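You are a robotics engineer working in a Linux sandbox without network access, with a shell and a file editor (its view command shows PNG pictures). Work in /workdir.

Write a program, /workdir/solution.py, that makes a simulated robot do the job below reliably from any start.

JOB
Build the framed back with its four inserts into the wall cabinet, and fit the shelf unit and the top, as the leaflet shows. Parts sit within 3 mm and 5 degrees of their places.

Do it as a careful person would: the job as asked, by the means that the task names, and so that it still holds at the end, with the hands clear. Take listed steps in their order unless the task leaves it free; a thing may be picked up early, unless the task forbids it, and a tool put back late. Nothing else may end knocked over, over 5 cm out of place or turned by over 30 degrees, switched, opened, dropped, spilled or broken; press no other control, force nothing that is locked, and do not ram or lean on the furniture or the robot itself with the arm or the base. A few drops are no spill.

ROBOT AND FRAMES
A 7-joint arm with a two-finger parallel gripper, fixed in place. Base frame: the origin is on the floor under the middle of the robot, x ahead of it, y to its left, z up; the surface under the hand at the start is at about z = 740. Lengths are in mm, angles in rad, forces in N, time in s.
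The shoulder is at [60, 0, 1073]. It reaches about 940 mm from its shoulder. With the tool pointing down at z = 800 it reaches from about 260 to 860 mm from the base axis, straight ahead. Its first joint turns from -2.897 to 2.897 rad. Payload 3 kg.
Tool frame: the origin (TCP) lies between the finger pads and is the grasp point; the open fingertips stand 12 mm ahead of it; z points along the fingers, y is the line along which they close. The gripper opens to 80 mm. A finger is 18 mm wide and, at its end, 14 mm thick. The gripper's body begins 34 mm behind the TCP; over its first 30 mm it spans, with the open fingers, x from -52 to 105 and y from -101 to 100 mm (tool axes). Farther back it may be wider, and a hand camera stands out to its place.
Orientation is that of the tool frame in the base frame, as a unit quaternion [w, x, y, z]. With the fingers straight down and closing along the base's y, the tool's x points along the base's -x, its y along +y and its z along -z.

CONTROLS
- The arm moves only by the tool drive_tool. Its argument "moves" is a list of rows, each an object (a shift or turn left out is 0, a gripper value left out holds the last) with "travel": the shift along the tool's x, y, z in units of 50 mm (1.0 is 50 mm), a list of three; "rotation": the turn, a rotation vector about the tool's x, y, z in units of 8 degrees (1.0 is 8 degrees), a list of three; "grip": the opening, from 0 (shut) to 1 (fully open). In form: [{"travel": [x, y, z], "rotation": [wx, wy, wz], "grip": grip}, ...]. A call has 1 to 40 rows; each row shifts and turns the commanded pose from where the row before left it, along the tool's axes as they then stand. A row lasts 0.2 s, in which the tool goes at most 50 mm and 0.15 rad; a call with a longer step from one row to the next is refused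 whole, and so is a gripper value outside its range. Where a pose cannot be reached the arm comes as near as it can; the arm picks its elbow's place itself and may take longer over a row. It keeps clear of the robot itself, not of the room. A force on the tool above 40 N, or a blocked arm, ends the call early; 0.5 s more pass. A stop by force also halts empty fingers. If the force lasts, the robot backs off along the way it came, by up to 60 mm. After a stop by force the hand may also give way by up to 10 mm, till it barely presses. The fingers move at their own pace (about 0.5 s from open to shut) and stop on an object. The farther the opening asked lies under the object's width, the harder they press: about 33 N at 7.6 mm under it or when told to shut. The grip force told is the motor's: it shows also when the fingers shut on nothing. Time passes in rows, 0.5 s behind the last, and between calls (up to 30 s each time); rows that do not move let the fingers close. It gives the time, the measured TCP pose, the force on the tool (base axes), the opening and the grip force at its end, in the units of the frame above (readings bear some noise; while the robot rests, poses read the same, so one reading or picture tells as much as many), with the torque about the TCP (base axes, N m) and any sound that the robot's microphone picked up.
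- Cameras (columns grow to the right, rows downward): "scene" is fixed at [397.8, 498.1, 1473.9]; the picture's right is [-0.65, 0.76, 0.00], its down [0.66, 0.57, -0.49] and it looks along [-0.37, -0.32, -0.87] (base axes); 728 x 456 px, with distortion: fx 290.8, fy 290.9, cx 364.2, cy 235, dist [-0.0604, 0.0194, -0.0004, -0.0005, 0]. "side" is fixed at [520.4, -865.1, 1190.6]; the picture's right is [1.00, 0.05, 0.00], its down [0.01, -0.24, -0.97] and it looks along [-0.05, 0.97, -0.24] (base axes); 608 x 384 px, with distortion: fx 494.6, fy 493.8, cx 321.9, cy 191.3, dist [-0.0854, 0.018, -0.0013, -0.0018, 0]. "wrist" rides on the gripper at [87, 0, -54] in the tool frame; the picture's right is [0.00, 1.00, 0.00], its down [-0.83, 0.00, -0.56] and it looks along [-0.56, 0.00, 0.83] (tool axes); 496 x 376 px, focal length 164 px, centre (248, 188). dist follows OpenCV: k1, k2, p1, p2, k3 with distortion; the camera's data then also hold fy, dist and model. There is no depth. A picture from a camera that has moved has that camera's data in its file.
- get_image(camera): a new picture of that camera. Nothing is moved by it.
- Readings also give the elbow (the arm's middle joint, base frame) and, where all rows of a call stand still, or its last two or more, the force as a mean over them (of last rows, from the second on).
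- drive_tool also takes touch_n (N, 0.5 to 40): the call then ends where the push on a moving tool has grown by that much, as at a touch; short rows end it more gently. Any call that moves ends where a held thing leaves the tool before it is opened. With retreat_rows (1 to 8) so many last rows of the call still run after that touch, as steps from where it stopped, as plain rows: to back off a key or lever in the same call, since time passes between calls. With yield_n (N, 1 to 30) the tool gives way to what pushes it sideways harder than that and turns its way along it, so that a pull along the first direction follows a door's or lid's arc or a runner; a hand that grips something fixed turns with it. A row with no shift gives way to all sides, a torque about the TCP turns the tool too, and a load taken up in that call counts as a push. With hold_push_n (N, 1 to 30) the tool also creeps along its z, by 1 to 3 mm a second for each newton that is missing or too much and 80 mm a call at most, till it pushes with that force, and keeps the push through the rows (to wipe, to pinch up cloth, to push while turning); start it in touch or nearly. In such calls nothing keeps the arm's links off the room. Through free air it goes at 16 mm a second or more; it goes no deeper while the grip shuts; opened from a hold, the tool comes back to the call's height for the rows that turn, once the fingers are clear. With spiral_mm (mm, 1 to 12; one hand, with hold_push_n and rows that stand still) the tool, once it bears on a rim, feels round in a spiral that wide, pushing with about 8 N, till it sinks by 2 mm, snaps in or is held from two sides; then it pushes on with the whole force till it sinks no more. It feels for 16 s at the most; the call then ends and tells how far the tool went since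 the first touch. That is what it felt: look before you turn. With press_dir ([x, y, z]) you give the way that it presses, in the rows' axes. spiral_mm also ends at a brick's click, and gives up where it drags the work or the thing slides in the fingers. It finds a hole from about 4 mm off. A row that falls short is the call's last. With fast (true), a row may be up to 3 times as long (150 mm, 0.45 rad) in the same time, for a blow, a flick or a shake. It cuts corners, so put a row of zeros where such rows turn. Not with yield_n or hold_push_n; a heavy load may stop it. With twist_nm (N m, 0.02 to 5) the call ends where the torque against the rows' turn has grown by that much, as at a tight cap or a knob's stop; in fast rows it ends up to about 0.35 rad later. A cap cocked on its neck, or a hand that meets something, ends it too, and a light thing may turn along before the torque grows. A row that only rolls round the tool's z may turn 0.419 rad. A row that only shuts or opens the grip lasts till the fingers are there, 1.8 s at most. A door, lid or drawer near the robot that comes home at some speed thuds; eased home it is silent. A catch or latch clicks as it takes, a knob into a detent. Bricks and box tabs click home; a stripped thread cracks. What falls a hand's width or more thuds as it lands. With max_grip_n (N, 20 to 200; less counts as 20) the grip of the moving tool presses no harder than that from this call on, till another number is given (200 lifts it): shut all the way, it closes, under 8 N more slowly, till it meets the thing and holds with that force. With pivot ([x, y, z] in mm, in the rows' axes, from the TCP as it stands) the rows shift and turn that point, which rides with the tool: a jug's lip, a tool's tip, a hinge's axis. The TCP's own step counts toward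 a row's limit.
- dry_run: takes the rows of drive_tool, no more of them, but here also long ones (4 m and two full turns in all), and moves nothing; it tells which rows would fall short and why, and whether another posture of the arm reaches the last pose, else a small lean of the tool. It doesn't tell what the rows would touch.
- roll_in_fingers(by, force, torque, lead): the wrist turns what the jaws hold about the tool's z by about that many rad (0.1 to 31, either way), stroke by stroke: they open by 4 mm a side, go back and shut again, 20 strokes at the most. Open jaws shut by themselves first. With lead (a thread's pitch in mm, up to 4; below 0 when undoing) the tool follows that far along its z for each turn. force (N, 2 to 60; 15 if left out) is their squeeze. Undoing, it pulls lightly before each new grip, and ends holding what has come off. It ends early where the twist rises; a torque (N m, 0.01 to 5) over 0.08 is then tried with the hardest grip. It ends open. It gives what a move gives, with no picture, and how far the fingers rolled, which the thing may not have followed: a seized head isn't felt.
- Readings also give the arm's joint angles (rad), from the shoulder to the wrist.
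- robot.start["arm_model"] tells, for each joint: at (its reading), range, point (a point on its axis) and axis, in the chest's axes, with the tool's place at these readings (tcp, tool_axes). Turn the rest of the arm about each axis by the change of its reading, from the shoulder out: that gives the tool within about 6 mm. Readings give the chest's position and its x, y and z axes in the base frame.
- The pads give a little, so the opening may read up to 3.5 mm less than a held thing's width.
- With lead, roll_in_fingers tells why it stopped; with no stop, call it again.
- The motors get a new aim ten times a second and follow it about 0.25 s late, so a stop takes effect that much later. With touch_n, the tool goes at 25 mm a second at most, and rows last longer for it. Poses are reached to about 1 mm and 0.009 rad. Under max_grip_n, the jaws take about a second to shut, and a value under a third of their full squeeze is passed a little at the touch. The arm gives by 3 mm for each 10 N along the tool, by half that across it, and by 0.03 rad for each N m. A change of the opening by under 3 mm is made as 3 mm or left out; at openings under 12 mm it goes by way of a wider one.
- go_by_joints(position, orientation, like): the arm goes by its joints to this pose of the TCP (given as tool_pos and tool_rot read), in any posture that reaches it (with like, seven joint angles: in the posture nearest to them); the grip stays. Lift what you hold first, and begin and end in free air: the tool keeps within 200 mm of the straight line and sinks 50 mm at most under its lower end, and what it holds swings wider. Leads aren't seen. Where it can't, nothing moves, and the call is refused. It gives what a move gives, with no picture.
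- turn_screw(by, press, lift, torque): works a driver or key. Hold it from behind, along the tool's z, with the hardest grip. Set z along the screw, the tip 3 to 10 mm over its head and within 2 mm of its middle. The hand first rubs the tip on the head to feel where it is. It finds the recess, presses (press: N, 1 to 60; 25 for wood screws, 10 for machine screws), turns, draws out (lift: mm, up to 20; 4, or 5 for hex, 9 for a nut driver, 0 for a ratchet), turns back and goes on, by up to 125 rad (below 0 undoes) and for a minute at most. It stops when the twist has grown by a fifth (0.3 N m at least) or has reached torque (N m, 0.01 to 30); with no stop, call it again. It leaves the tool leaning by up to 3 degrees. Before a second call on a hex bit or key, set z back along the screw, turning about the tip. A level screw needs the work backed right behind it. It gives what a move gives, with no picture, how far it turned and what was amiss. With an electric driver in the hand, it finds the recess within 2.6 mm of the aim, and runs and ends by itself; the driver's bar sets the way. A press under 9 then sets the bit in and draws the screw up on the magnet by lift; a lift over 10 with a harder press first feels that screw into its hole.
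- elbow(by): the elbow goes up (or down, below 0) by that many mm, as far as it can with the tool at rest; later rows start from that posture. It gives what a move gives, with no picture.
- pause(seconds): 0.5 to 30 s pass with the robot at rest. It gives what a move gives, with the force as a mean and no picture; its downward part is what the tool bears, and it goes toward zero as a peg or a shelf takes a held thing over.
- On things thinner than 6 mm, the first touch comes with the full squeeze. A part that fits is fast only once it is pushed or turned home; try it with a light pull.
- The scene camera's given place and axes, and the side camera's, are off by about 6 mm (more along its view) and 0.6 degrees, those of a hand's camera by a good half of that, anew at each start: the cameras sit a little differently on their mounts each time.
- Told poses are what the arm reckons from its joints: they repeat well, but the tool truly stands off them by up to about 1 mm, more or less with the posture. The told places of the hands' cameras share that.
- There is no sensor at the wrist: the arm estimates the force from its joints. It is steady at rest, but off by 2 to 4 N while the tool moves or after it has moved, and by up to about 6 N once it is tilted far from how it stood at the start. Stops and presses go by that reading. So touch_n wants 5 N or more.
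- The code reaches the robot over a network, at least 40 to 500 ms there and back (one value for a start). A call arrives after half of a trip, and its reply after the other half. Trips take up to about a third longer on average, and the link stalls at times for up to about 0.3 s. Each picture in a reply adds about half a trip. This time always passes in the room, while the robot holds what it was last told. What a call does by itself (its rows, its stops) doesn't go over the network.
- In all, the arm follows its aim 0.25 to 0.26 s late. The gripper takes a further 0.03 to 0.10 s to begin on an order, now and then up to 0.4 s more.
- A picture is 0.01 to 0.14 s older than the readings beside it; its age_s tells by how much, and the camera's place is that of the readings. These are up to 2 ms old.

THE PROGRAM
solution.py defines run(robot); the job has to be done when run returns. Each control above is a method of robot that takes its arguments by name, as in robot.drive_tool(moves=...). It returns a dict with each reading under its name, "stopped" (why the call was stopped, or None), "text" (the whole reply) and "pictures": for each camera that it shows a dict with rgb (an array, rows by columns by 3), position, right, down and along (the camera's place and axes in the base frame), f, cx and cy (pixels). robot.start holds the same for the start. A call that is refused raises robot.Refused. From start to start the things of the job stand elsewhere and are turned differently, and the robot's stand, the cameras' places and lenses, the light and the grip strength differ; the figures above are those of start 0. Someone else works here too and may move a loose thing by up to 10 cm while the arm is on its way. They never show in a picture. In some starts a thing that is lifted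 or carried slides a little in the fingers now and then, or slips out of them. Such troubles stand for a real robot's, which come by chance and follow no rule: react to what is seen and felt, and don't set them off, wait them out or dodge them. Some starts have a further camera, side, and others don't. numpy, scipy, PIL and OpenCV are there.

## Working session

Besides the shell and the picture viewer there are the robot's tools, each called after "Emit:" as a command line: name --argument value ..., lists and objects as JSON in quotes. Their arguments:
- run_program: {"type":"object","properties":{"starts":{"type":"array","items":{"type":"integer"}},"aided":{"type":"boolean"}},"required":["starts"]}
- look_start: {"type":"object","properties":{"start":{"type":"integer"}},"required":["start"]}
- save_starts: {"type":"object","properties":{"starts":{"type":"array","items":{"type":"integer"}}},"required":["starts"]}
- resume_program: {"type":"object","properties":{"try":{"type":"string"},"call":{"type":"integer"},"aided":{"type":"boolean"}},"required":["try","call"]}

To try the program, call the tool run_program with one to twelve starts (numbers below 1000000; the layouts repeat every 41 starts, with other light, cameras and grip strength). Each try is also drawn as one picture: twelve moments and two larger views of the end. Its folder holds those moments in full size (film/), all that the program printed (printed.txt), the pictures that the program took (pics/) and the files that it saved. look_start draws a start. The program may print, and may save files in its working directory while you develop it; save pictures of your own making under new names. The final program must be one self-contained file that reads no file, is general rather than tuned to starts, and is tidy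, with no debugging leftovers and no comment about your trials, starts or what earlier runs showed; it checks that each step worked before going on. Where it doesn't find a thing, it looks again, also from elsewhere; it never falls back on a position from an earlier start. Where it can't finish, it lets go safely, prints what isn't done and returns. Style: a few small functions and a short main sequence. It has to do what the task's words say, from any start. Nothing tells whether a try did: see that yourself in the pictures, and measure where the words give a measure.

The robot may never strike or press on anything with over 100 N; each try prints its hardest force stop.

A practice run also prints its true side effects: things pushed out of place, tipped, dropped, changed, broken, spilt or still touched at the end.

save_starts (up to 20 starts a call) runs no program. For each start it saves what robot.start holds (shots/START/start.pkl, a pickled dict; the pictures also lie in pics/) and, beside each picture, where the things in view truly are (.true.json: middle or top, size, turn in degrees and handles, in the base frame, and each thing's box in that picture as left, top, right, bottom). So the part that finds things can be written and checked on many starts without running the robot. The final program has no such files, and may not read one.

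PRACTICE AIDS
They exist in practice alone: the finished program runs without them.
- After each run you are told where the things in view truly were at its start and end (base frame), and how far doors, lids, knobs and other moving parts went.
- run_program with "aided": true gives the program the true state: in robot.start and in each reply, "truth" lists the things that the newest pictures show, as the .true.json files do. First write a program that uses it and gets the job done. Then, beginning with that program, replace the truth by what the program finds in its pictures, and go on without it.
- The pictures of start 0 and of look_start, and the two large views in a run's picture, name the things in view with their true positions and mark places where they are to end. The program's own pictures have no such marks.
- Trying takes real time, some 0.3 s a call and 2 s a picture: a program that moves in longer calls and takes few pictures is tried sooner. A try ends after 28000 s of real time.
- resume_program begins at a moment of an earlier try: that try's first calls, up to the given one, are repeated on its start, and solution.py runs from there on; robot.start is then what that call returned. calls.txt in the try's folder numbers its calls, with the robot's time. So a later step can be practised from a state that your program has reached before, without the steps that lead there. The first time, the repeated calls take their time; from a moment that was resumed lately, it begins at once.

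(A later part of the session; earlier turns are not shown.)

```bash
cd /workdir && cat src/a_geometry.py src/b_vision.py
```

```text
"""Assemble the wall cabinet: framed back with four inserts, shelf unit and top.

Every part is found and measured in the wrist camera's pictures by fitting the edges of a box model.
Lengths are in mm, angles in degrees (joints in rad).
"""
import collections
import contextlib
import functools
import itertools

import cv2
import numpy as np
from numpy.linalg import inv, norm
from scipy.optimize import least_squares
from scipy.spatial import cKDTree
from scipy.spatial.transform import Rotation

BENCH = 740.0


class Trouble(Exception):
    """A step did not work."""


class Unreachable(Trouble):
    """The arm cannot get to a place."""


class Dropped(Trouble):
    """The load has left the fingers."""


# ---------------------------------------------------------------- geometry

def pose(x=0, y=0, z=0, rx=0, ry=0, rz=0):
    """Transform from a shift and a rotation vector."""
    T = np.eye(4)
    T[:3, :3] = cv2.Rodrigues(np.radians([float(rx), ry, rz]))[0]
    T[:3, 3] = x, y, z
    return T


def offset(A, B):
    """Shift and rotation vector that lead from A to B, in A's axes."""
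    T = inv(A) @ B
    return np.r_[T[:3, 3], Rotation.from_matrix(T[:3, :3]).as_rotvec(degrees=True)]


def direction(vector):
    """Which way a vector points, as seen from above."""
    return np.degrees(np.arctan2(vector[1], vector[0]))


def raised(place, height):
    return pose(z=height) @ place


def apply(T, points):
    return np.asarray(points) @ T[:3, :3].T + T[:3, 3]


LIES = pose(), pose(rx=180), pose(ry=90), pose(ry=-90), pose(rx=90), pose(rx=-90)     # upright, overturned, on end, flat


def lie(place):
    """The number of the way to lie that a pose is nearest to; 0 is upright."""
    return int(np.argmax([turn[2, :3] @ place[2, :3] for turn in LIES]))


def resting(shape, turn):
    """The pose of a shape that is turned so and rests on the level z = 0, with its middle over the origin."""
    return pose(*-apply(turn, shape.middle)[:2], -apply(turn, shape.points)[:, 2].min()) @ turn


def distance(points, boxes):
    """Distance of each point from the nearest box, negative inside."""
    out = np.maximum(boxes[:, :, 0] - points[..., None, :], points[..., None, :] - boxes[:, :, 1])
    return (norm(np.maximum(out, 0), axis=-1) + np.minimum(out.max(-1), 0)).min(-1)


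def carve(box, hole):
    """The boxes that remain of a box when a hole is cut out."""
    if (np.minimum(box[:, 1], hole[:, 1]) <= np.maximum(box[:, 0], hole[:, 0])).any():
        return [box]
    pieces, rest = [], box.copy()
    for axis, end in itertools.product((2, 1, 0), (0, 1)):
        if rest[axis, 0] < hole[axis, end] < rest[axis, 1]:
            pieces.append(rest.copy())
            pieces[-1][axis, 1 - end] = rest[axis, end] = hole[axis, end]
    return pieces


class Shape:
    """Boxes (x0, x1, y0, y1, z0, z1) less holes, with sample points on the outer edges; plain boxes only take up room."""

    def __init__(self, add, cut=(), plain=(), step=2.0):
        self.hull = self.boxes = np.sort(np.reshape(add, (-1, 3, 2)).astype(float))
        for hole in np.sort(np.reshape(cut, (-1, 3, 2))):
            self.boxes = np.array([piece for box in self.boxes for piece in carve(box, hole)])
        self.low, self.high = self.hull[:, :, 0].min(0), self.hull[:, :, 1].max(0)
        self.middle, self.radius = (self.low + self.high) / 2, norm(self.high - self.low) / 2
        self.long, found = np.argmax(self.high - self.low), []
        for axis in range(3):
            ticks = [np.unique(self.boxes[:, k]) for k in range(3)]
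            ticks[axis] = np.concatenate([np.linspace(a, b, 2 * int(np.ceil((b - a) / step)) + 1)[1::2]
                                          for a, b in zip(ticks[axis], ticks[axis][1:])])
            order = np.roll(range(3), 2 - axis)
            lines = np.stack(np.meshgrid(*ticks, indexing="ij"), -1).transpose(*order, 3).reshape(-1, len(ticks[axis]), 3)
            quadrants = np.insert([[1, 1], [1, -1], [-1, 1], [-1, -1]], axis, 0, axis=1)
            for line in lines:
                solid = distance(line[:, None] + 0.01 * quadrants, self.boxes) < 0
                on = solid.sum(1) == 1
                found.append(np.c_[line, -(solid @ quadrants), [[axis, len(found)]] * len(line)][on])
        found = np.concatenate(found)
        self.points, self.outward = found[:, :3], found[:, 3:6]
        self.axis, self.edge = found[:, 6:].astype(int).T
        self.boxes = np.r_[self.boxes, np.sort(np.reshape(plain, (-1, 3, 2)))]
        self.bounds = self.boxes[:, :, 0].min(0), self.boxes[:, :, 1].max(0)


def mirrored(*boxes):
    return [b for x0, x1, *rest in boxes for b in ((x0, x1, *rest), (-x1, -x0, *rest))]


CARCASS = Shape([(-160, 160, -60, 60, 0, 14)] + mirrored((140, 154, -52.6, 54, 14, 205)),
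                [(-146.6, 146.6, -52.6, -39.4, 7, 205), (-5.8, 5.8, -34.7, 47, 10, 14), (128.2, 140, -34.7, 47, 10, 14)],
                mirrored((144, 150, -21, -15, 205, 213), (144, 150, 29, 35, 205, 213)))
BOTTOM_RAIL = Shape([(-146, 146, -6, 6, 0, 30)], [(-140.6, 140.6, -2.6, 2.6, 24, 30), (-7.5, 7.5, -2.6, 2.6, 19, 24)])
TOP_RAIL = Shape([(-146, 146, -6, 6, 0, 30)], [(-140.6, 140.6, -2.6, 2.6, 0, 6)])
MID_RAIL = Shape([(-117.5, 117.5, -6, 6, 0, 28), (-123.5, 123.5, -2, 2, 6, 22)],
                 [(-117.5, 117.5, -2.6, 2.6, 0, 6), (-117.5, 117.5, -2.6, 2.6, 22, 28), (-7.5, 7.5, -2.6, 2.6, 17, 22)])
STILE = Shape([(-14, 14, -6, 6, 11, 155), (-6, 8, -2, 2, 0, 166)], [(-14, -7, -2.6, 2.6, 11, 155)])
MUNTIN = Shape([(-13, 13, -6, 6, 11, 69), (-7, 7, -2, 2, 0, 80)], mirrored((7, 13, -2.6, 2.6, 11, 69)))
INSERT = Shape([(-57.5, 57.5, -2, 2, 0, 69)])
SHELF = Shape([(-72, -62, -40, 40, 0, 96), (62, 72, -40, 40, 0, 72), (-62, 62, -40, 40, 66, 72), (-62, 62, -40, 40, 33, 39)])
TOP = Shape([(-160, 160, -60, 60, 0, 12), (-110, 110, -52, -40, 12, 38)])
POST_RACK = Shape([(-22, 22, -97, 97, 0, 16)],
                  [(x - 7.6, x + 7.6, y - 2.6, y + 2.6, 5, 16) for x, y in ((0, -81), (0, -27), (-1, 27), (1, 81))])
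INSERT_RACK = Shape([(-66.7, 66.7, -86.2, 86.2, 0, 15)], [(-58.1, 58.1, y - 2.6, y + 2.6, 3, 15) for y in (-75, -25, 25, 75)])
SCRAP = Shape([(-57.5, 57.5, -34.5, 34.5, 0, 4)])
LEAFLET = Shape([(-211, 211, 0, 3, 0, 300)], plain=[(-205, 205, 3, 150, 5, 100)], step=15)
# As seen from the post rack, which is screwed to the bench: the scrap tray with the chest of drawers, and the bench's dark top.
FURNITURE = Shape([(722, 727, -86, 68, 0, 22), (819, 824, -86, 68, 0, 22), (727, 819, -86, -81, 0, 22), (727, 819, 63, 68, 0, 22),
                   (727, 819, -81, 63, 0, 2), (-570, -88, -900, -194, 0, 144)], step=15)
BENCH_TOP = Shape([(-245, 815, -122, 530, -1, 0)], step=50)
NAMES = {CARCASS: "carcass", BOTTOM_RAIL: "bottom rail", TOP_RAIL: "top rail", MID_RAIL: "middle rail", STILE: "stile",
         MUNTIN: "muntin", INSERT: "insert", SHELF: "shelf unit", TOP: "top", POST_RACK: "post rack",
         INSERT_RACK: "insert rack", SCRAP: "split insert", LEAFLET: "leaflet", FURNITURE: "furniture"}
RAILS = BOTTOM_RAIL, MID_RAIL, TOP_RAIL
POSTS = STILE, MUNTIN
FLAT = *POSTS, INSERT
CHERRY = INSERT, SCRAP                                      # of red wood
SYMMETRIC = *RAILS, MUNTIN, INSERT, INSERT_RACK, SCRAP      # the same when turned round
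REVERSIBLE = *FLAT, MID_RAIL                                # the same when overturned


@functools.cache
def fingers(opening):
    """The two fingers, in the tool frame."""
    return Shape([(-w, w, side * opening / 2, side * (opening / 2 + t), z0, z1) for side in (1, -1)
                  for w, t, z0, z1 in ((9, 15, -6, 12), (10.5, 21, -20, -6), (10.5, 27, -34, -20))], step=50)


@functools.cache
def hand(opening):
    """The fingers with the gripper's body and its camera."""
    body = [(-22, 22, -102, 102, -50, -34), (-32, 32, -102, 102, -100, -50), (-53, -25, -25, 25, -98, -45),
            (70, 112, -16, 16, -82, -42), (30, 80, -6, 6, -105, -60)]
    return Shape([*fingers(opening).hull.reshape(-1, 6), *body], step=6)


class Thing:
    """A shape with a place in the room or, if it has a carrier (a rack, the carcass, the arm), on that."""

    def __init__(self, shape, place=None, carrier=None):
        self.shape, self.place, self.carrier = shape, place, carrier
        self.refound = False

    @property
    def pose(self):
        return self.carrier.pose @ self.place if self.carrier else self.place

    @pose.setter
    def pose(self, value):
        self.place = inv(self.carrier.pose) @ value if self.carrier else value

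    @property
    def middle(self):
        return apply(self.pose, self.shape.middle)

    @property
    def name(self):
        return NAMES.get(self.shape)


def without(part, scene):
    return [thing for thing in scene if thing is not part]


def first(shape, scene):
    return next((thing for thing in scene if thing.shape is shape), None)


def in_cabinet(thing):
    return bool(thing.carrier) and thing.carrier.shape is CARCASS


def riders(carrier, scene):
    return [thing for thing in scene if thing.carrier is carrier]


# ---------------------------------------------------------------- vision

MOUNT = pose(86.6, 0, -54) @ pose(ry=-34.21) @ pose(rz=90)
FREE_ROWS = 298                     # the gripper's body hides the rows below
RESTING = (3, 3, 0.7, 0.15, 0.15, 1.5)      # how far off a guess may be, for a thing that stands on the bench
TUMBLED = (4, 4, 4, 6, 6, 3), (2, 2, 2, 3, 3, 1)      # and, in two rounds, for one that lies anyhow


class View:
    """A wrist picture, with the tool's pose and the camera's mount on it."""

    def __init__(self, picture, position, opening, mount):
        self.image = picture["rgb"].astype("f4")
        red, green = np.log(self.image[..., 0] + 25), np.log(self.image[..., 1] + 25)
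        self.lightness, self.redness = (red + green) / 2, 2.5 * (red - green)
        self.f, self.centre = picture["f"], np.array([picture["cx"], picture["cy"]]) - 0.5
        axes = Rotation.from_matrix(np.transpose([picture[k] for k in ("right", "down", "along")])).as_matrix()
        self.tool = pose(*position)
        self.tool[:3, :3] = axes @ MOUNT[:3, :3].T
        self.mount = mount
        self.free = np.zeros(self.lightness.shape, bool)
        self.free[5:FREE_ROWS, 5:-5] = True
        self.free &= ~self.cover([Thing(fingers(round(opening)), self.tool)], 3)

    def cover(self, things, margin=0):
        """The pixels in which the view shows any of some things, and those within a margin of them."""
        mask = np.zeros(self.lightness.shape, "u1")
        for thing in things:
            for box in thing.shape.hull:
                points = apply(inv(self.camera) @ thing.pose, list(itertools.product(*np.linspace(*box.T, 4).T)))
                if len(points := points[points[:, 2] > 10]):
                    cv2.fillConvexPoly(mask, cv2.convexHull(self.pixels(points).round().astype("i4")), 1)
        return cv2.dilate(mask, np.ones((2 * margin + 1,) * 2, "u1")) > 0

    @property
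    def camera(self):
        return self.tool @ self.mount

    def pixels(self, points):
        return (self.centre + self.f * points[..., :2] / np.maximum(points[..., 2:], 1)).astype("f4")

    def frames(self, points):
        """Whether points, given in the camera's frame, fall within the picture and clear of the fingers."""
        u = self.pixels(points).clip(0, np.array(self.free.shape[::-1]) - 1).astype(int)
        return (points[..., 2] > 15) & self.free[u[..., 1], u[..., 0]]

    def brightness(self, grid, red=False):
        """Log brightness, or redness, at a grid of points, and a weight that tells how well each is seen."""
        points = apply(inv(self.camera), grid)
        level = cv2.remap(self.redness if red else self.lightness, self.pixels(points), None, cv2.INTER_LINEAR)
        return level, self.frames(points) * 300 / (norm(points, axis=2) + 100)

    def unhidden(self, points, things):
        """Whether no thing stands between the camera and each point."""
        free = np.ones(len(points), bool)
        for thing in things:
            back = inv(thing.pose)
            eye = apply(back, self.camera[:3, 3])
            times = (thing.shape.boxes - eye[:, None]) / (apply(back, points[free]) - eye + 1e-9)[:, None, :, None]
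            enter, leave = times.min(3).max(2), times.max(3).min(2)
            free[free] = ~((enter < leave) & (enter < 1) & (leave > 0)).any(1)
        return free


class Edges:
    """The samples of a thing's edges that a view shows, and how they move in it as the thing moves in a frame."""

    def __init__(self, view, thing, scene, frame):
        shape, to_camera = thing.shape, inv(view.camera) @ thing.pose
        points = apply(to_camera, shape.points)
        stride = 1 + int(np.median(norm(points, axis=1)) / 170)
        i = np.flatnonzero(view.frames(points))[::stride]
        screens = [thing] + without(thing, scene)
        i = i[view.unhidden(apply(thing.pose, shape.points[i] + 0.03 * shape.outward[i]), screens)]
        self.view, self.edge, self.pixels, points = view, shape.edge[i], view.pixels(points[i]), points[i]
        along = view.pixels(points + to_camera[:3, :3].T[shape.axis[i]]) - self.pixels
        length = norm(along, axis=1) + 1e-9
        self.normal = along[:, ::-1] * (1, -1) / length[:, None]
        self.worth = np.minimum(length * stride / 1.5, 1)
        a, b = cKDTree(self.pixels).query_pairs(3, output_type="ndarray").T
        crowded = abs(((self.pixels[a] - self.pixels[b]) * self.normal[a]).sum(1)) > 0.25
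        self.worth[np.r_[a[crowded], b[crowded]]] *= 0.15
        depth, to_frame = points[:, 2:], inv(frame) @ view.camera
        slope = view.f / depth * np.c_[self.normal, -(self.normal * points[:, :2] / depth).sum(1)]
        outward = shape.outward[i] @ thing.pose[:3, :3].T
        self.darker = np.sign((slope @ view.camera[:2, :3].T * outward[:, :2]).sum(1)) * (abs(outward[:, 2]) > 0.5)
        slope = slope @ to_frame[:3, :3].T
        self.jacobian = np.c_[slope, np.radians(np.cross(apply(to_frame, points), slope))]

    def steps(self, reach):
        """Size and contrast of the picture's steps along each normal, every half pixel up to reach + 0.5.

        A level face is brighter than what lies beside it, so a step the other way counts for less.
        """
        across, profile = np.arange(-reach - 1, reach + 1.1, 0.5)[:, None] * self.normal[:, None], 0
        for side in (-1.2, 0, 1.2):
            at = ((self.pixels + side * self.normal[:, ::-1] * (1, -1))[:, None] + across).astype("f4")
            profile = profile + cv2.remap(self.view.image, at[..., 0], at[..., 1], cv2.INTER_CUBIC) / 3
        change = profile[:, 2:] - profile[:, :-2]
        size = norm(change, axis=2)
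        wrong_way = change.sum(2) * self.darker[:, None] > 0
        return size, size / (norm(profile[:, 1:-1], axis=2) + 50) * np.where(wrong_way, 0.35, 1)

    def errors(self, tolerance=0.4, reach=2):
        """How far along each normal the nearest clear step lies, its weight, and how far it confirms the sample."""
        size, contrast = self.steps(reach)
        at = np.arange(-reach, reach + 0.1, 0.5)
        contrast = contrast[:, 1:-1] * (size[:, 1:-1] >= size[:, :-2]) * (size[:, 1:-1] > size[:, 2:])
        row, k = np.arange(len(size)), (contrast * np.exp(-2 * (at / reach) ** 2)).argmax(1)
        before, peak, after = size[row, k], size[row, k + 1], size[row, k + 2]
        error = at[k] + (0.25 * (before - after) / np.minimum(before - 2 * peak + after, -1e-6)).clip(-0.5, 0.5)
        distinct = (contrast[row, k] / 0.08 - 0.25).clip(0, 1)
        variance = 0.25 ** 2 + 0.1 ** 2 * np.bincount(self.edge, self.worth * distinct)[self.edge]
        weight = self.worth * distinct ** 2 / variance / (1 + (error / tolerance) ** 2) ** 2
        return error, weight, self.worth * distinct / (1 + (error / 0.7) ** 4)


def in_sight(thing, views, scene):
    """Whether some views should show a good part of a thing's edges."""
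    return sum(Edges(view, thing, scene, np.eye(4)).worth.sum() for view in views) > 60


def vote(sets, sigma):
    """The shift, of about sigma at most, that lays the most edge samples on steps in the pictures."""
    jacobian, worth = np.concatenate([e.jacobian for e in sets]), np.concatenate([e.worth for e in sets])
    reach = int(min(24, 2.5 * norm(jacobian * sigma, axis=1).max())) + 1
    table = np.concatenate([e.steps(reach)[1] for e in sets])
    table = worth[:, None] * table / (table + 0.15)
    table[:, (0, -1)] = 0
    rows, dice = np.arange(len(table))[::1 + len(table) // 500], np.random.default_rng(0)
    best = np.zeros((1, 6))
    for spread, count in ((1, 3000), (0.3, 30), (0.1, 30), (0.04, 20)):
        tries = np.r_[best, np.repeat(best, count, 0) + spread * dice.normal(size=(len(best) * count, 6))]
        cells = (2 * (tries * sigma) @ jacobian[rows].T + 2 * reach + 1.5).astype(int).clip(0, table.shape[1] - 1)
        merit = table[rows, cells].sum(1) * (1 - 0.004 * np.square(tries).sum(1))
        best = tries[np.argsort(-merit)[:30]]
    return best[0] * sigma


def fit(thing, views, scene, sigma=RESTING, frame=None, carried=()):
    """Move a thing's model onto its edges in the views; sigma tells how far off it may be along the frame's axes.

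    The edges of things that it carries may help. Returns the share of the visible edges that the pictures confirm.
    """
    start, shift, score, prior = thing.pose, np.zeros(6), 0, np.diag(1 / np.square(sigma))
    frame = pose(*thing.middle) if frame is None else frame
    for turn in range(5):
        sets = [e for view in views for t in (thing, *carried) if len((e := Edges(view, t, scene, frame)).edge)]
        if not sets:
            return 0
        if turn == 0:
            shift = vote(sets, np.array(sigma))
        else:
            jacobian = np.concatenate([e.jacobian for e in sets])
            error, weight, confirmed = np.hstack([e.errors(1.6 / turn) for e in sets])
            shift += np.linalg.solve(prior + jacobian.T * weight @ jacobian, jacobian.T @ (weight * error) - prior @ shift)
            score = confirmed.sum() / (3 + sum(e.worth.sum() for e in sets))
        thing.pose = frame @ pose(*shift) @ inv(frame) @ start
    return score


def slid(part, views):
    """The shift along its length that puts a long part's ends where some views show them; its long edges fit anywhere."""
    shape, axis = part.shape, part.shape.long
    along, shifts = shape.points[:, axis] - shape.middle[axis], np.arange(-110, 111)
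    ends, evidence = np.flatnonzero((shape.axis != axis) & (abs(along) > abs(along).max() - 12)), np.zeros(len(shifts))
    for view in views:
        i = ends[view.unhidden(apply(part.pose, shape.points[ends] + 0.03 * shape.outward[ends]), [part])]
        if len(i):
            grids = [shape.points[i] + np.eye(3)[axis] * (shifts[:, None] + side * np.sign(along[i]))[..., None] for side in (-1, 1)]
            (inner, seen), (outer, also_seen) = (view.brightness(apply(part.pose, grid)) for grid in grids)
            step = (inner - outer) * (seen * also_seen > 0)
            evidence += (np.maximum(step, -0.35 * step) / (abs(step) + 0.15)).sum(1)
    print("   slid", shifts[evidence.argmax()], "%.1f %.1f" % (evidence.max(), evidence[abs(shifts) < 3].max()))
    return np.eye(3)[axis] * shifts[evidence.argmax()] * (evidence.max() > 1.3 * evidence[abs(shifts) < 3].max() + 3)


def cross_edges(view, pixels, upper, shape):
    """How clearly a view shows a flat part's cross edges, for many sets of pixels at which they may be.

    An insert's upper corner is a faint line over its whole width, and at its lower one the red colour ends.
    """
    def response(image, *kernel):
        return cv2.remap(cv2.filter2D(cv2.blur(image, (3, 1)), -1, np.c_[list(kernel)]), pixels, None, cv2.INTER_CUBIC)

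    image = np.log(view.image + 20)
    step = norm(response(image, -1, -1, -1, 5, 6, 0, -6, -5, 1, 1, 1), axis=2) / 12
    if shape is INSERT:
        line = step + 1.5 * response(image.mean(2), -1, 0, 2, 0, -1).clip(0)
        end = np.minimum(step, response(view.redness, -1, -1, -1, 0, 1, 1, 1).clip(0) / 3)
        step = np.where(upper, line[:, upper].min(1, keepdims=True), 2 * end ** 2)
    return step / (step + 0.15)


def slipped(load, views, scene, slide, pivot, proof):
    """Place in the hand of a flat part that may have slid or pivoted, by at most so much.

    It is seen edge-on, so only its cross edges tell. Those that no background can mimic must give some proof.
    """
    shape, view, pads, red = load.shape, views[-1], pose(*inv(load.place)[:3, 3]), load.shape is INSERT
    i = (shape.axis == 1) & (abs(shape.points[:, 1]) < 5.2) & (shape.points[:, 0] * load.place[0, 0] > -20)
    i[i] = view.unhidden(apply(load.pose, shape.points[i] + 0.03 * shape.outward[i]), [load])
    marks = np.concatenate([shape.points[i] * (1, spread, 1) for spread in ((0.2, 0.7, 1.25) if red else (1,))])
    upper = marks[:, 2] > shape.middle[2]
    if upper.all() or not upper.any():
        return load.place
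    slips = np.array(list(itertools.product(np.arange(-slide, 0.8 + 0.7 * slide * red, 0.25),
                                            np.linspace(-pivot, pivot, min(10 * pivot, 120) + 1))))
    places = load.place @ pads @ np.array([pose(z=z, ry=turn) for z, turn in slips]) @ inv(pads)
    points = marks @ places[:, :3, :3].transpose(0, 2, 1) + places[:, None, :3, 3]
    u = view.pixels(apply(inv(view.mount), points))
    batches = np.array_split(apply(view.tool, points).reshape(-1, 3) - (0, 0, 4), 40)
    clear = np.concatenate([view.unhidden(batch, scene) for batch in batches]).reshape(points.shape[:2])
    evidence = np.where(clear & (u[..., 1] < FREE_ROWS + 8), np.min([cross_edges(v, u, upper, shape) for v in views], 0), 0.25)
    top, bottom = evidence[:, upper].mean(1), evidence[:, ~upper].mean(1)
    merit, telling = (top + bottom, top / 3 + bottom) if red else (top + bottom / 2, top)
    best = (merit - abs(slips) @ (0.002 if red else 0.003, 0.008) - 0.006 * slips[:, 0].clip(0)).argmax()
    gain = telling[best] - telling[(abs(slips) <= ((1.3, 1.2) if red else (0.5, 0.3))).all(1)].max()
    print("   slip", slips[best], "%.2f %.2f %+.2f" % (top[best], bottom[best], gain))
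    return places[best] if gain > proof else load.place


def brightness_slopes(views, corner, size, cell, height, red):
    """Which way it grows brighter on a level plane: as the views agree, and by the darkest that any of them shows."""
    def slope(level, scale):
        level = cv2.GaussianBlur(level, (0, 0), 0.7)
        both = np.array([cv2.Sobel(level, -1, 1, 0), cv2.Sobel(level, -1, 0, 1)])
        return both / (norm(both, axis=0) + scale)

    x, y = np.meshgrid(np.arange(size) * cell, np.arange(size) * cell)
    grid = np.dstack([x + corner[0], y + corner[1], np.full(x.shape, height)])
    total, count, darkest = 0, 0.3, np.float32(6)
    for view in views:
        level, weight = view.brightness(grid, red)
        total, count = total + weight * slope(level, 0.3), count + weight
        darkest = np.where(weight > 0, np.minimum(darkest, level), darkest)
    return (total / count + slope(darkest, 1) * (count > 0.9)) / 2


def outline(shape, rest):
    """Points on the rims of the faces that look up as the shape lies, and their directions into these faces."""
    faces = shape.outward[:, :, None] * rest[:3, :3].T
    upper = faces[np.arange(len(faces)), faces[:, :, 2].argmax(1)]
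    sideways = faces.sum(1) - upper
    beside = shape.points + 0.1 * sideways @ rest[:3, :3]
    above = shape.points[:, None] + np.outer(np.arange(2, 80, 4), rest[2, :3])
    keep = np.flatnonzero((upper[:, 2] > 0.4) & (distance(beside, shape.hull) > 0.05)
                          & (distance(above, shape.hull).min(1) > 0))
    edges = [keep[shape.edge[keep] == edge] for edge in np.unique(shape.edge[keep])]
    keep = np.concatenate([e[np.linspace(0, len(e) - 1, int(1.5 * len(e) ** 0.5) + 1).astype(int)] for e in edges])
    return apply(rest, shape.points[keep]), -sideways[keep, :2] / norm(sideways[keep, :2], axis=1, keepdims=True)


def candidates(shape, rest, views, centre, radius):
    """Likely poses of a shape that lies as in rest, but shifted and turned: where its outline fits the views."""
    rest = pose(*-apply(rest, shape.middle)[:2]) @ rest
    points, inward = outline(shape, rest)
    cell = 5.0 if shape.radius > 220 else 3.0
    margin, size = int(shape.radius / cell) + 2, int(2 * radius / cell) + 1
    corner = np.asarray(centre[:2]) - radius
    heights, level = np.unique(2 * (points[:, 2] / 2).round(), return_inverse=True)
    slopes = [brightness_slopes(views, corner - margin * cell, size + 2 * margin, cell, h, shape in CHERRY) for h in heights]
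    best, best_yaw = np.zeros((2, size, size), "i2")
    for yaw in range(0, 360, 2):
        turn = pose(rz=yaw)[:2, :2].T
        spots = (points[:, :2] @ turn / cell).round().astype(int) + margin
        maps, total = {}, np.zeros_like(best)
        for (x, y), k, way in zip(spots, level, inward @ turn):
            key = (k, *way.round(2))
            if key not in maps:
                maps[key] = (100 * np.tensordot(way, slopes[k], 1)).astype("i2")
            total += maps[key][y:y + size, x:x + size]
        best_yaw[total > best] = yaw
        best = np.maximum(best, total)
    for _ in range(7):
        _, peak, _, (x, y) = cv2.minMaxLoc(best)
        place = pose(*corner + cell * np.array([x, y]), rz=best_yaw[y, x])
        footprint = cv2.convexHull(((apply(place, points)[:, :2] - corner) / cell).round().astype("i4"))
        cv2.polylines(cv2.fillConvexPoly(best, footprint, 0), [footprint], True, 0, 3)
        yield peak / 100 / len(points), place @ rest


def traces(view, shape, scene):
    """For each pixel: 1 where it has a shape's colour, 0 where something else explains that, and down to -1 where it has not."""
    bench = view.cover([Thing(BENCH_TOP, first(FURNITURE, scene).pose)])
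    level, middle, spread = (view.redness, 0.58, 0.12) if shape in CHERRY else (view.redness + view.lightness, 0.5, 0.25)
    level = level - np.median(level[bench & view.free & ~view.cover(scene, 3)])
    colour = (np.minimum(level - middle, 1.35 - level if shape in CHERRY else 1) / spread).clip(-1, 1)     # the tray is redder
    alike = [thing for thing in scene if shape not in CHERRY or thing.shape in (*CHERRY, LEAFLET)]
    weight = np.where(colour > 0, bench & ~view.cover(alike, 2), np.where(view.cover(scene), 0.3, 1))
    return (colour * weight * view.free).astype("f4")


class Silhouettes:
    """How well the silhouette of a shape covers its traces in some views, whichever way it lies."""

    def __init__(self, shape, views, scene):
        self.shape, self.dice = shape, np.random.default_rng(0)
        self.tables = [(view, traces(view, shape, scene)) for view in views]
        points = self.dice.uniform(shape.low - 0.5, shape.high + 0.5, (40000, 3))
        points = points[abs(distance(points, shape.hull)) < 0.5][:300]
        self.normals = 100 * (distance(points[:, None] + 0.01 * np.eye(3), shape.hull) - distance(points, shape.hull)[:, None])
        self.points = points - shape.middle

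    def overlap(self, middles, turns, unknown=0):
        """The traces that the shape covers in each of many poses, and the whole area that it covers."""
        covered = area = 0
        for view, table in self.tables:
            at, axes = apply(inv(view.camera), middles), view.camera[:3, :3].T @ turns
            facing = (-(at / norm(at, axis=1, keepdims=True))[:, None] @ axes)[:, 0] @ self.normals.T
            found = cv2.remap(table, view.pixels(self.points @ axes.transpose(0, 2, 1) + at[:, None]), None, cv2.INTER_LINEAR)
            covered += (np.where(found, found, unknown) * facing.clip(0)).sum(1)
            area += facing.clip(0).sum(1)
        return covered, area

    def likeness(self, place):
        return 0.1 + 0.7 * np.divide(*self.overlap(apply(place, [self.shape.middle]), place[None, :3, :3], 0.3))[0]

    def search(self, centre, radius):
        """The poses near a point that cover the most, found by climbing from many random ones."""
        middles = self.dice.uniform((-radius, -radius, 0), (radius, radius, 90), (200, 300, 3)) + (*centre[:2], BENCH)
        hits = sum(cv2.remap(table, view.pixels(apply(inv(view.camera), middles)), None, 0) for view, table in self.tables)
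        middles = middles.reshape(-1, 3)[np.argsort(-hits.ravel())[:2000], None]
        turns = Rotation.random(2000, self.dice).as_matrix()[:, None]
        arms = np.sqrt(np.square(self.points).sum(1).mean() - np.square(self.points).mean(0))
        for count, step in zip(np.geomspace(200, 10, 24).astype(int), np.geomspace(9, 0.7, 24)):
            middles[..., 2] = np.maximum(middles[..., 2], BENCH - (turns[:, :, 2] @ self.points.T).min(2))
            merit = self.overlap(middles.reshape(-1, 3), turns.reshape(-1, 3, 3))[0].reshape(len(middles), -1)
            chains = np.argsort(-merit.max(1))[:count]
            middles, turns = middles[chains, merit[chains].argmax(1), None], turns[chains, merit[chains].argmax(1), None]
            moves = step * self.dice.normal(size=(count, 14, 6)) * self.dice.uniform(size=(count, 14, 1)) * (np.arange(14) > 0)[:, None]
            middles = middles + moves[..., :3]
            turns = turns @ Rotation.from_rotvec(moves[..., 3:].reshape(-1, 3) / arms).as_matrix().reshape(count, 14, 3, 3)
        return [pose(*middle, *Rotation.from_matrix(turn).as_rotvec(degrees=True)) @ pose(*-self.shape.middle)
                for middle, turn in zip(middles[:, 0], turns[:, 0])]
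```

```bash
cd /workdir && cat dev/dv.py dev/rp.py dev/t111.py dev/t92.py dev/use.sh dev/wrapper.py dev/rec.py; tail -30 runs/048_start488/printed.txt | cut -c1-250
```

```text
import os; os.environ['OMP_NUM_THREADS']='1'; os.environ['OPENBLAS_NUM_THREADS']='1'
import sys; sys.path.insert(0,'/workdir/dev')
from sol import *
import sol, time, pickle, glob
from sheet import sheet, V
np.set_printoptions(suppress=True,precision=2,linewidth=170)
def pp(T): return np.r_[T[:3,3],Rotation.from_matrix(T[:3,:3]).as_euler('xyz',degrees=True)]
def draw(v,things,scene=None,z=2,box=None,col=(0,255,0)):
    im=cv2.resize(v.image.clip(0,255).astype('u1'),None,fx=z,fy=z,interpolation=cv2.INTER_CUBIC)
    for t in things:
        if t.pose is None: continue
        u=Edges(v,t,things if scene is None else scene,np.eye(4)).pixels
        for p in u: cv2.circle(im,(int((p[0]+.5)*z*16-8),int((p[1]+.5)*z*16-8)),8,col,-1,cv2.LINE_AA,4)
    return im[:310*z] if box is None else im[box[1]*z:box[3]*z,box[0]*z:box[2]*z]

import rec
def views_of(d,mount=None,idx=False):
    L=rec.load(glob.glob('/workdir/runs/'+d)[0]); out={}; mount=MOUNT.copy() if mount is None else mount
    for n,(name,kw,r) in enumerate(L):
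        if isinstance(r,str): continue
        if name=='get_image' and kw['camera']=='wrist': out[n]=View(r['pictures']['wrist'],last['tool_pos'],last['gripper_width'],mount)
        elif 'tool_pos' in r: last=r
    return out if idx else list(out.values())
def step_pics(run,step):
    """call numbers of the pictures in a step"""
    out=[];on=False
    for l in open(f'/workdir/runs/{run}/log.txt'):
        if l.startswith('STEP'): on=int(l.split()[1])==step
        if on and l.strip().endswith('picture'): out.append(int(l.split()[0][1:]))
    return out
class A_: 
    def __init__(s): s.mount=MOUNT.copy()
def state(run,n=None):
    fs=sorted(glob.glob(f'/workdir/runs/{run}/state*.pkl'),key=lambda f:int(f.split('state')[-1][:-4]))
    if n is not None: fs=[f for f in fs if int(f.split('state')[-1][:-4])<=n]
    a=A_(); sc,ex=rec.restore(a,fs[-1]); return a,sc
def pics(run,step,which=None):
    a,sc=state(run); vs=views_of(run,a.mount,True); ids=step_pics(run,step)
    return [vs[i] for i in (ids if which is None else [ids[k] for k in which])]
"""Replay a run's recorded replies from a saved state up to a call number; returns arm, scene."""
from top import *
sol.shift=shift
class End(BaseException): pass
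class Fake:
    class Refused(Exception): pass
    def __init__(s,run,n0,n1):
        s.L=rec.load('/workdir/runs/'+run); s.n=n0; s.n1=n1
        s.start=next(r for _,_,r in s.L[n0::-1] if not isinstance(r,str) and 'tool_pos' in r)
    def __getattr__(s,name):
        def call(**kw):
            if s.n>=s.n1 or s.n+1>=len(s.L): raise End
            s.n+=1; nm,_,r=s.L[s.n]
            if nm!=name: print('replay diverges at',s.n,nm,name); raise End
            if isinstance(r,str): raise s.Refused(r)
            return r
        return call
def replay(run,n1,drop=None,quiet=True):
    fs=sorted(int(f.split('state')[-1][:-4]) for f in glob.glob(f'/workdir/runs/{run}/state*.pkl'))
    n0=max(n for n in fs[:-1] if n<n1); r=Fake(run,n0,n1); arm=Arm(r); scene=rec.restore(arm,f'/workdir/runs/{run}/state{n0}.pkl')[0]
    fetch0=sol.fetch; todo=[drop] if drop else []
    def clumsy(arm,shape,seats,scene):
        seat=fetch0(arm,shape,seats,scene)
        if todo:
            todo.pop(); load,arm.load=arm.load,None
            for _ in range(3+(drop=='swing')): arm.read(r.drive_tool())
            arm.aim=arm.pose; arm.load=load; raise Dropped()
        return seat
    sol.fetch=clumsy
    with contextlib.redirect_stdout(io.StringIO() if quiet else sys.stdout):
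        try: build(arm,FRAME+FILLING,scene)
        except End: pass
        except Trouble as t: print('trouble',t,file=sys.stderr); arm.tb=t.__traceback__
    sol.fetch=fetch0
    return arm,scene
def frame_of(tb,name):
    while tb:
        if tb.tb_frame.f_code.co_name==name: f=tb.tb_frame.f_locals
        tb=tb.tb_next
    return f
def keep(arm,scene,name,**extra):
    class R: n=0
    cwd=os.getcwd(); os.chdir('/workdir/tmp'); rec.save(R,arm,scene,joints=arm.joints,pose=arm.pose,opening=arm.opening,**extra); os.rename('state0.pkl',name+'.pkl'); os.chdir(cwd)
def back(name):
    a=A_(); sc,ex=rec.restore(a,f'/workdir/tmp/{name}.pkl'); a.__dict__.update(ex); return a,sc
def gym_replay(run,step,n1=10**6,quiet=True):
    """Replay one practice drop of a gym run; returns arm, scene (arm.tb = traceback of a Trouble)."""
    L=open(f'/workdir/runs/{run}/log.txt').read().split('\n'); i=next(i for i,l in enumerate(L) if l.startswith(f'STEP {step} '))
    n0=int(L[i-1].split()[-1]); name=L[i].split(None,2)[2]; kind=next((l.split()[-1] for l in L[i:] if 'practice drop' in l),None)
    r=Fake(run,n0,n1); arm=Arm(r); scene=rec.restore(arm,f'/workdir/runs/{run}/state{n0}.pkl')[0]; only=[]; f0,c0=sol.fetch,sol.choose_part
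    def clumsy(arm,shape,seats,scene):
        seat=f0(arm,shape,seats,scene)
        if not only:
            only.append(arm.load); load,arm.load=arm.load,None
            for _ in range(3+(kind=='swing')): arm.read(r.drive_tool())
            arm.aim=arm.pose; arm.load=load; raise Dropped()
        if in_cabinet(seat): raise End
        return seat
    sol.fetch=clumsy; sol.choose_part=lambda sh,se,sc:(only[0],choose_hold(only[0],se,without(only[0],sc),15)) if only else c0(sh,se,sc)
    shape,places=next(s for s in FRAME+FILLING if NAMES[s[0]].startswith(name))
    with contextlib.redirect_stdout(io.StringIO() if quiet else sys.stdout):
        try: install(arm,shape,open_seats(shape,places,scene),scene)
        except End as t: arm.tb=t.__traceback__
        except Trouble as t: print('trouble',t,file=sys.stderr); arm.tb=t.__traceback__
    sol.fetch,sol.choose_part=f0,c0; arm.part=only[0] if only else None
    return arm,scene
"""t111.py RUN 'call numbers' cols scale [x0 x1 y0 y1]: crops of wrist pictures"""
from dv import *
run=sys.argv[1]; ids=eval(sys.argv[2]); cols=int(sys.argv[3]); z=float(sys.argv[4]); b=list(map(int,sys.argv[5:9])) or [0,496,0,330]
L=rec.load('/workdir/runs/'+run)
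ims=[]
for i in ids:
    im=cv2.resize(np.ascontiguousarray(L[i][2]['pictures']['wrist']['rgb'][b[2]:b[3],b[0]:b[1],::-1]),None,fx=z,fy=z,interpolation=cv2.INTER_CUBIC); cv2.putText(im,str(i),(4,18),0,0.6,(0,255,255),2); ims.append(im)
while len(ims)%cols: ims.append(0*ims[0])
cv2.imwrite('/workdir/tmp/a.png',np.vstack([np.hstack(ims[i:i+cols]) for i in range(0,len(ims),cols)]))
from dv import *
run=sys.argv[1]; step=int(sys.argv[2]); which=eval(sys.argv[3]); cols=int(sys.argv[4]); sc_=float(sys.argv[5])
a,sc=state(run); vs=views_of(run,a.mount,True); ids=step_pics(run,step); print(len(ids),ids)
ids=[ids[k] for k in which if k<len(ids)]
sheet([vs[i].image.astype('u1')[:330] for i in ids],ids,cols,scale=sc_)
#!/bin/sh
# use.sh 'RESUME=...' 'STOP=3' ... : writes the dev solution.py
cd /workdir/dev; ./build.sh; cp wrapper.py ../solution.py; for a in "$@"; do echo "$a" >> ../solution.py; done
import sys; sys.path.insert(0,'/workdir/dev')
import rec, sol, numpy as np, os
RESUME=None      # state file
STOP=99          # number of parts after which to end
DROPS=lambda start: {}   # step -> 'low' or 'swing': practice drops
GYM=None         # start -> [(part name, kind)]: drop and recover parts without building
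class Stop(Exception): pass
def mix(start,n=3):
    d=np.random.default_rng(start+7); return {int(k):'low' if d.random()<.55 else 'route' for k in d.choice(13,n,replace=False)}
def main(robot):
    install,survey,fetch,state=sol.install,sol.survey,sol.fetch,[]
    start=int(os.getcwd().split('start')[-1]); drops=DROPS(start); dice=np.random.default_rng(start)
    def logged(arm,shape,seats,scene):
        n=len(sol.riders(scene[0],scene))
        rec.save(robot,arm,scene)
        if n>=(STOP(start) if callable(STOP) else STOP): raise Stop
        print('STEP',n,sol.NAMES[shape]); install(arm,shape,seats,scene)
    def begin(arm,scene):
        state[:]=arm,scene
        if RESUME: scene[:]=rec.restore(arm,RESUME)[0]; arm.aim=arm.pose
        else: survey(arm,scene)
    def clumsy(arm,shape,seats,scene):
        seat=fetch(arm,shape,seats,scene); kind=drops.pop(len(sol.riders(scene[0],scene)),None)
        if GYM:
            if not only: only.append(arm.load)
            elif sol.in_cabinet(seat): sol.put_back(arm,scene); raise Stop
        if kind=='route':
            def let_go():
                del arm.swing,arm.look; print('! practice drop route')
                load,arm.load=arm.load,None; arm.grip(min(80,arm.opening+25)); arm.grip(0); arm.load=load; raise sol.Dropped()
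            def swing(q):
                if dice.random()<0.55:
                    sol.Arm.swing(arm,arm.joints+(q-arm.joints)*dice.uniform(0.15,1)); let_go()
                sol.Arm.swing(arm,q)
            arm.swing,arm.look=swing,let_go
        elif kind:
            print('! practice drop',kind)
            if kind=='low': arm.slide(sol.pose(*arm.aim[:3,0]*dice.uniform(-14,14))@sol.raised(arm.aim,dice.uniform(-30,0))@sol.pose(rx=dice.uniform(-2,2)),step=10)
            elif kind=='lay':
                S=[s for s in sol.itertools.islice(sol.spots(arm.home,np.eye(4),scene),400) if min(sol.gap(s,t,60) for t in scene)>45]; dice.shuffle(S)
                for s in S:
                    tool=sol.raised(s.pose,10)@sol.pose(rx=dice.choice([-1,1])*(33 if shape in sol.RAILS else 14))@sol.inv(arm.load.place); q=sol.reach(tool,100,45,scene,6)[1]
                    if q is not None: sol.travel(arm,q,scene); arm.slide(tool,step=20); break
                load,arm.load=arm.load,None; arm.grip(45); arm.slide(sol.raised(arm.aim,80)); arm.grip(0); arm.load=load; raise sol.Dropped()
            else:
                way=(seat.middle-arm.load.middle)*dice.uniform(0.1,0.45); arm.slide(sol.raised(arm.aim,130),step=30)
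                arm.slide(sol.pose(way[0],way[1])@sol.raised(arm.aim,0)@sol.pose(rx=dice.uniform(-6,6)),step=30)
            load,arm.load=arm.load,None; arm.grip(min(80,max(40,arm.opening+25))); arm.grip(0); arm.load=load; raise sol.Dropped()
        return seat
    only=[]; choose=sol.choose_part; build=sol.build
    def chosen(shape,seats,scene):
        if not only: return choose(shape,seats,scene)
        p=only[0]; return p,sol.choose_hold(p,seats,sol.without(p,scene),15)
    def gym(arm,steps,scene):
        for n,(name,kind) in enumerate(GYM(start)):
            shape,places=next(s for s in sol.FRAME+sol.FILLING if sol.NAMES[s[0]].startswith(name)); only.clear(); drops[0]=kind
            rec.save(robot,arm,scene); print('STEP',n,name)
            try: install(arm,shape,sol.open_seats(shape,places,scene),scene)
            except Stop: print('! OK',name)
            except sol.Trouble as t:
                print('! FAIL',name,t); rec.save(robot,arm,scene)
                if arm.load: sol.release(arm,sol.Thing(arm.load.shape,arm.load.pose),scene)
        raise Stop
    if GYM: sol.choose_part,sol.build=chosen,gym
    sol.install,sol.survey,sol.fetch=logged,begin,clumsy
    try: sol.run(robot); rec.save(robot,*state); print('! end')
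    except Stop: print('! stopped')
    finally: sol.install,sol.survey,sol.fetch,sol.choose_part,sol.build=install,survey,fetch,choose,build
def run(robot): rec.wrap(main,robot)
"""Dev wrapper: records every call and reply."""
import os; os.environ['OMP_NUM_THREADS']='1'
import sys,pickle,time,traceback,numpy as np
np.set_printoptions(suppress=True,precision=2,linewidth=170)
class Rec:
    def __init__(s,robot):
        s.robot=robot; s.start=robot.start; s.Refused=robot.Refused; s.f=open('calls.pkl','wb'); s.n=0; s.t0=time.time(); s.wait=0
        pickle.dump(('start',{},dict(robot.start)),s.f)
    def __getattr__(s,name):
        def call(**kw):
            t=time.time(); s.n+=1
            try: r=getattr(s.robot,name)(**kw)
            except s.Refused as e:
                pickle.dump((name,kw,str(e)),s.f); print(f'  #{s.n} {name} REFUSED',e); raise
            s.wait+=time.time()-t
            pickle.dump((name,kw,dict(r)),s.f); s.f.flush()
            if name not in('get_image','pause'):
                print(f"""  #{s.n} {name[:5]} t={r.get('clock')} p={r.get('tool_pos')} F={r.get("wrist_force")} T={r.get("torque")} w={r.get('gripper_width')} {(r.get('stopped') or '')[:60]}""")
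            elif name=='get_image': print(f'  #{s.n} picture')
            return r
        return call
def wrap(fn,robot):
    out=sys.stdout; sys.stdout=open('log.txt','w',buffering=1); r=Rec(robot)
    try: fn(r)
    except Exception: traceback.print_exc(file=sys.stdout); print(traceback.format_exc()[-300:],file=out)
    print('real %.0f s, waiting %.0f s, %d calls'%(time.time()-r.t0,r.wait,r.n))
    sys.stdout=out
    print(''.join(l for l in open('log.txt') if l.startswith(('!','real','Not done')))[-600:])
def load(d):
    L=[]
    with open(d+'/calls.pkl','rb') as f:
        while True:
            try: L.append(pickle.load(f))
            except EOFError: return L
def save(robot,arm,scene,**extra):
    """state for resume_program, by call number"""
    idx=lambda c: None if c is None else 'arm' if c is arm else scene.index(c)
    one=lambda t: t and (t.name,t.place,idx(t.carrier))
    pickle.dump(dict(v=2,mount=arm.mount,aim=arm.aim,load=one(arm.load),home=one(arm.home),scene=[one(t) for t in scene],extra=extra),open(f'state{robot.n}.pkl','wb'))
    print('== state',robot.n)
def restore(arm,path):
    import sol
    SH={v:k for k,v in sol.NAMES.items()}
    S=pickle.load(open(path,'rb')); arm.mount[:]=S['mount']; arm.aim=S['aim']
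    if 'v' not in S:
        scene=[sol.Thing(SH[n],T) for n,T,d in S['scene']]
        for t,(n,T,d) in zip(scene,S['scene']):
            if d.get('seat') is not None: t.carrier,t.place=scene[0],d['seat']
            elif t.shape in sol.FLAT:
                t.carrier=[r for r in scene if r.shape is (sol.INSERT_RACK if t.shape is sol.INSERT else sol.POST_RACK)][0]; t.pose=T
                t.place=min((p for s,p in sol.CONTENTS[t.carrier.shape]),key=lambda p:np.linalg.norm((p-t.place)[:3,3]))
        return scene,S['extra']
    scene=[sol.Thing(SH[n],T) for n,T,c in S['scene']]
    car=lambda c: None if c is None else arm if c=='arm' else scene[c]
    for t,(n,T,c) in zip(scene,S['scene']): t.carrier=car(c)
    arm.load,arm.home=[x and sol.Thing(SH[x[0]],x[1],car(x[2])) for x in (S['load'],S['home'])]
    return scene,S['extra']
! rake bottom rail [323.1  741.78 782.08] [-0.  0. -1.] [-115.55  -32.37   -0.  ] True
! withdraw
! put back
Not done, as there is no place to put the stile down. Still to fit: stile, stile, muntin, insert, insert, middle rail, shelf unit, muntin, insert, insert, top rail, top.
! end
real 822 s, waiting 459 s, 281 calls
```

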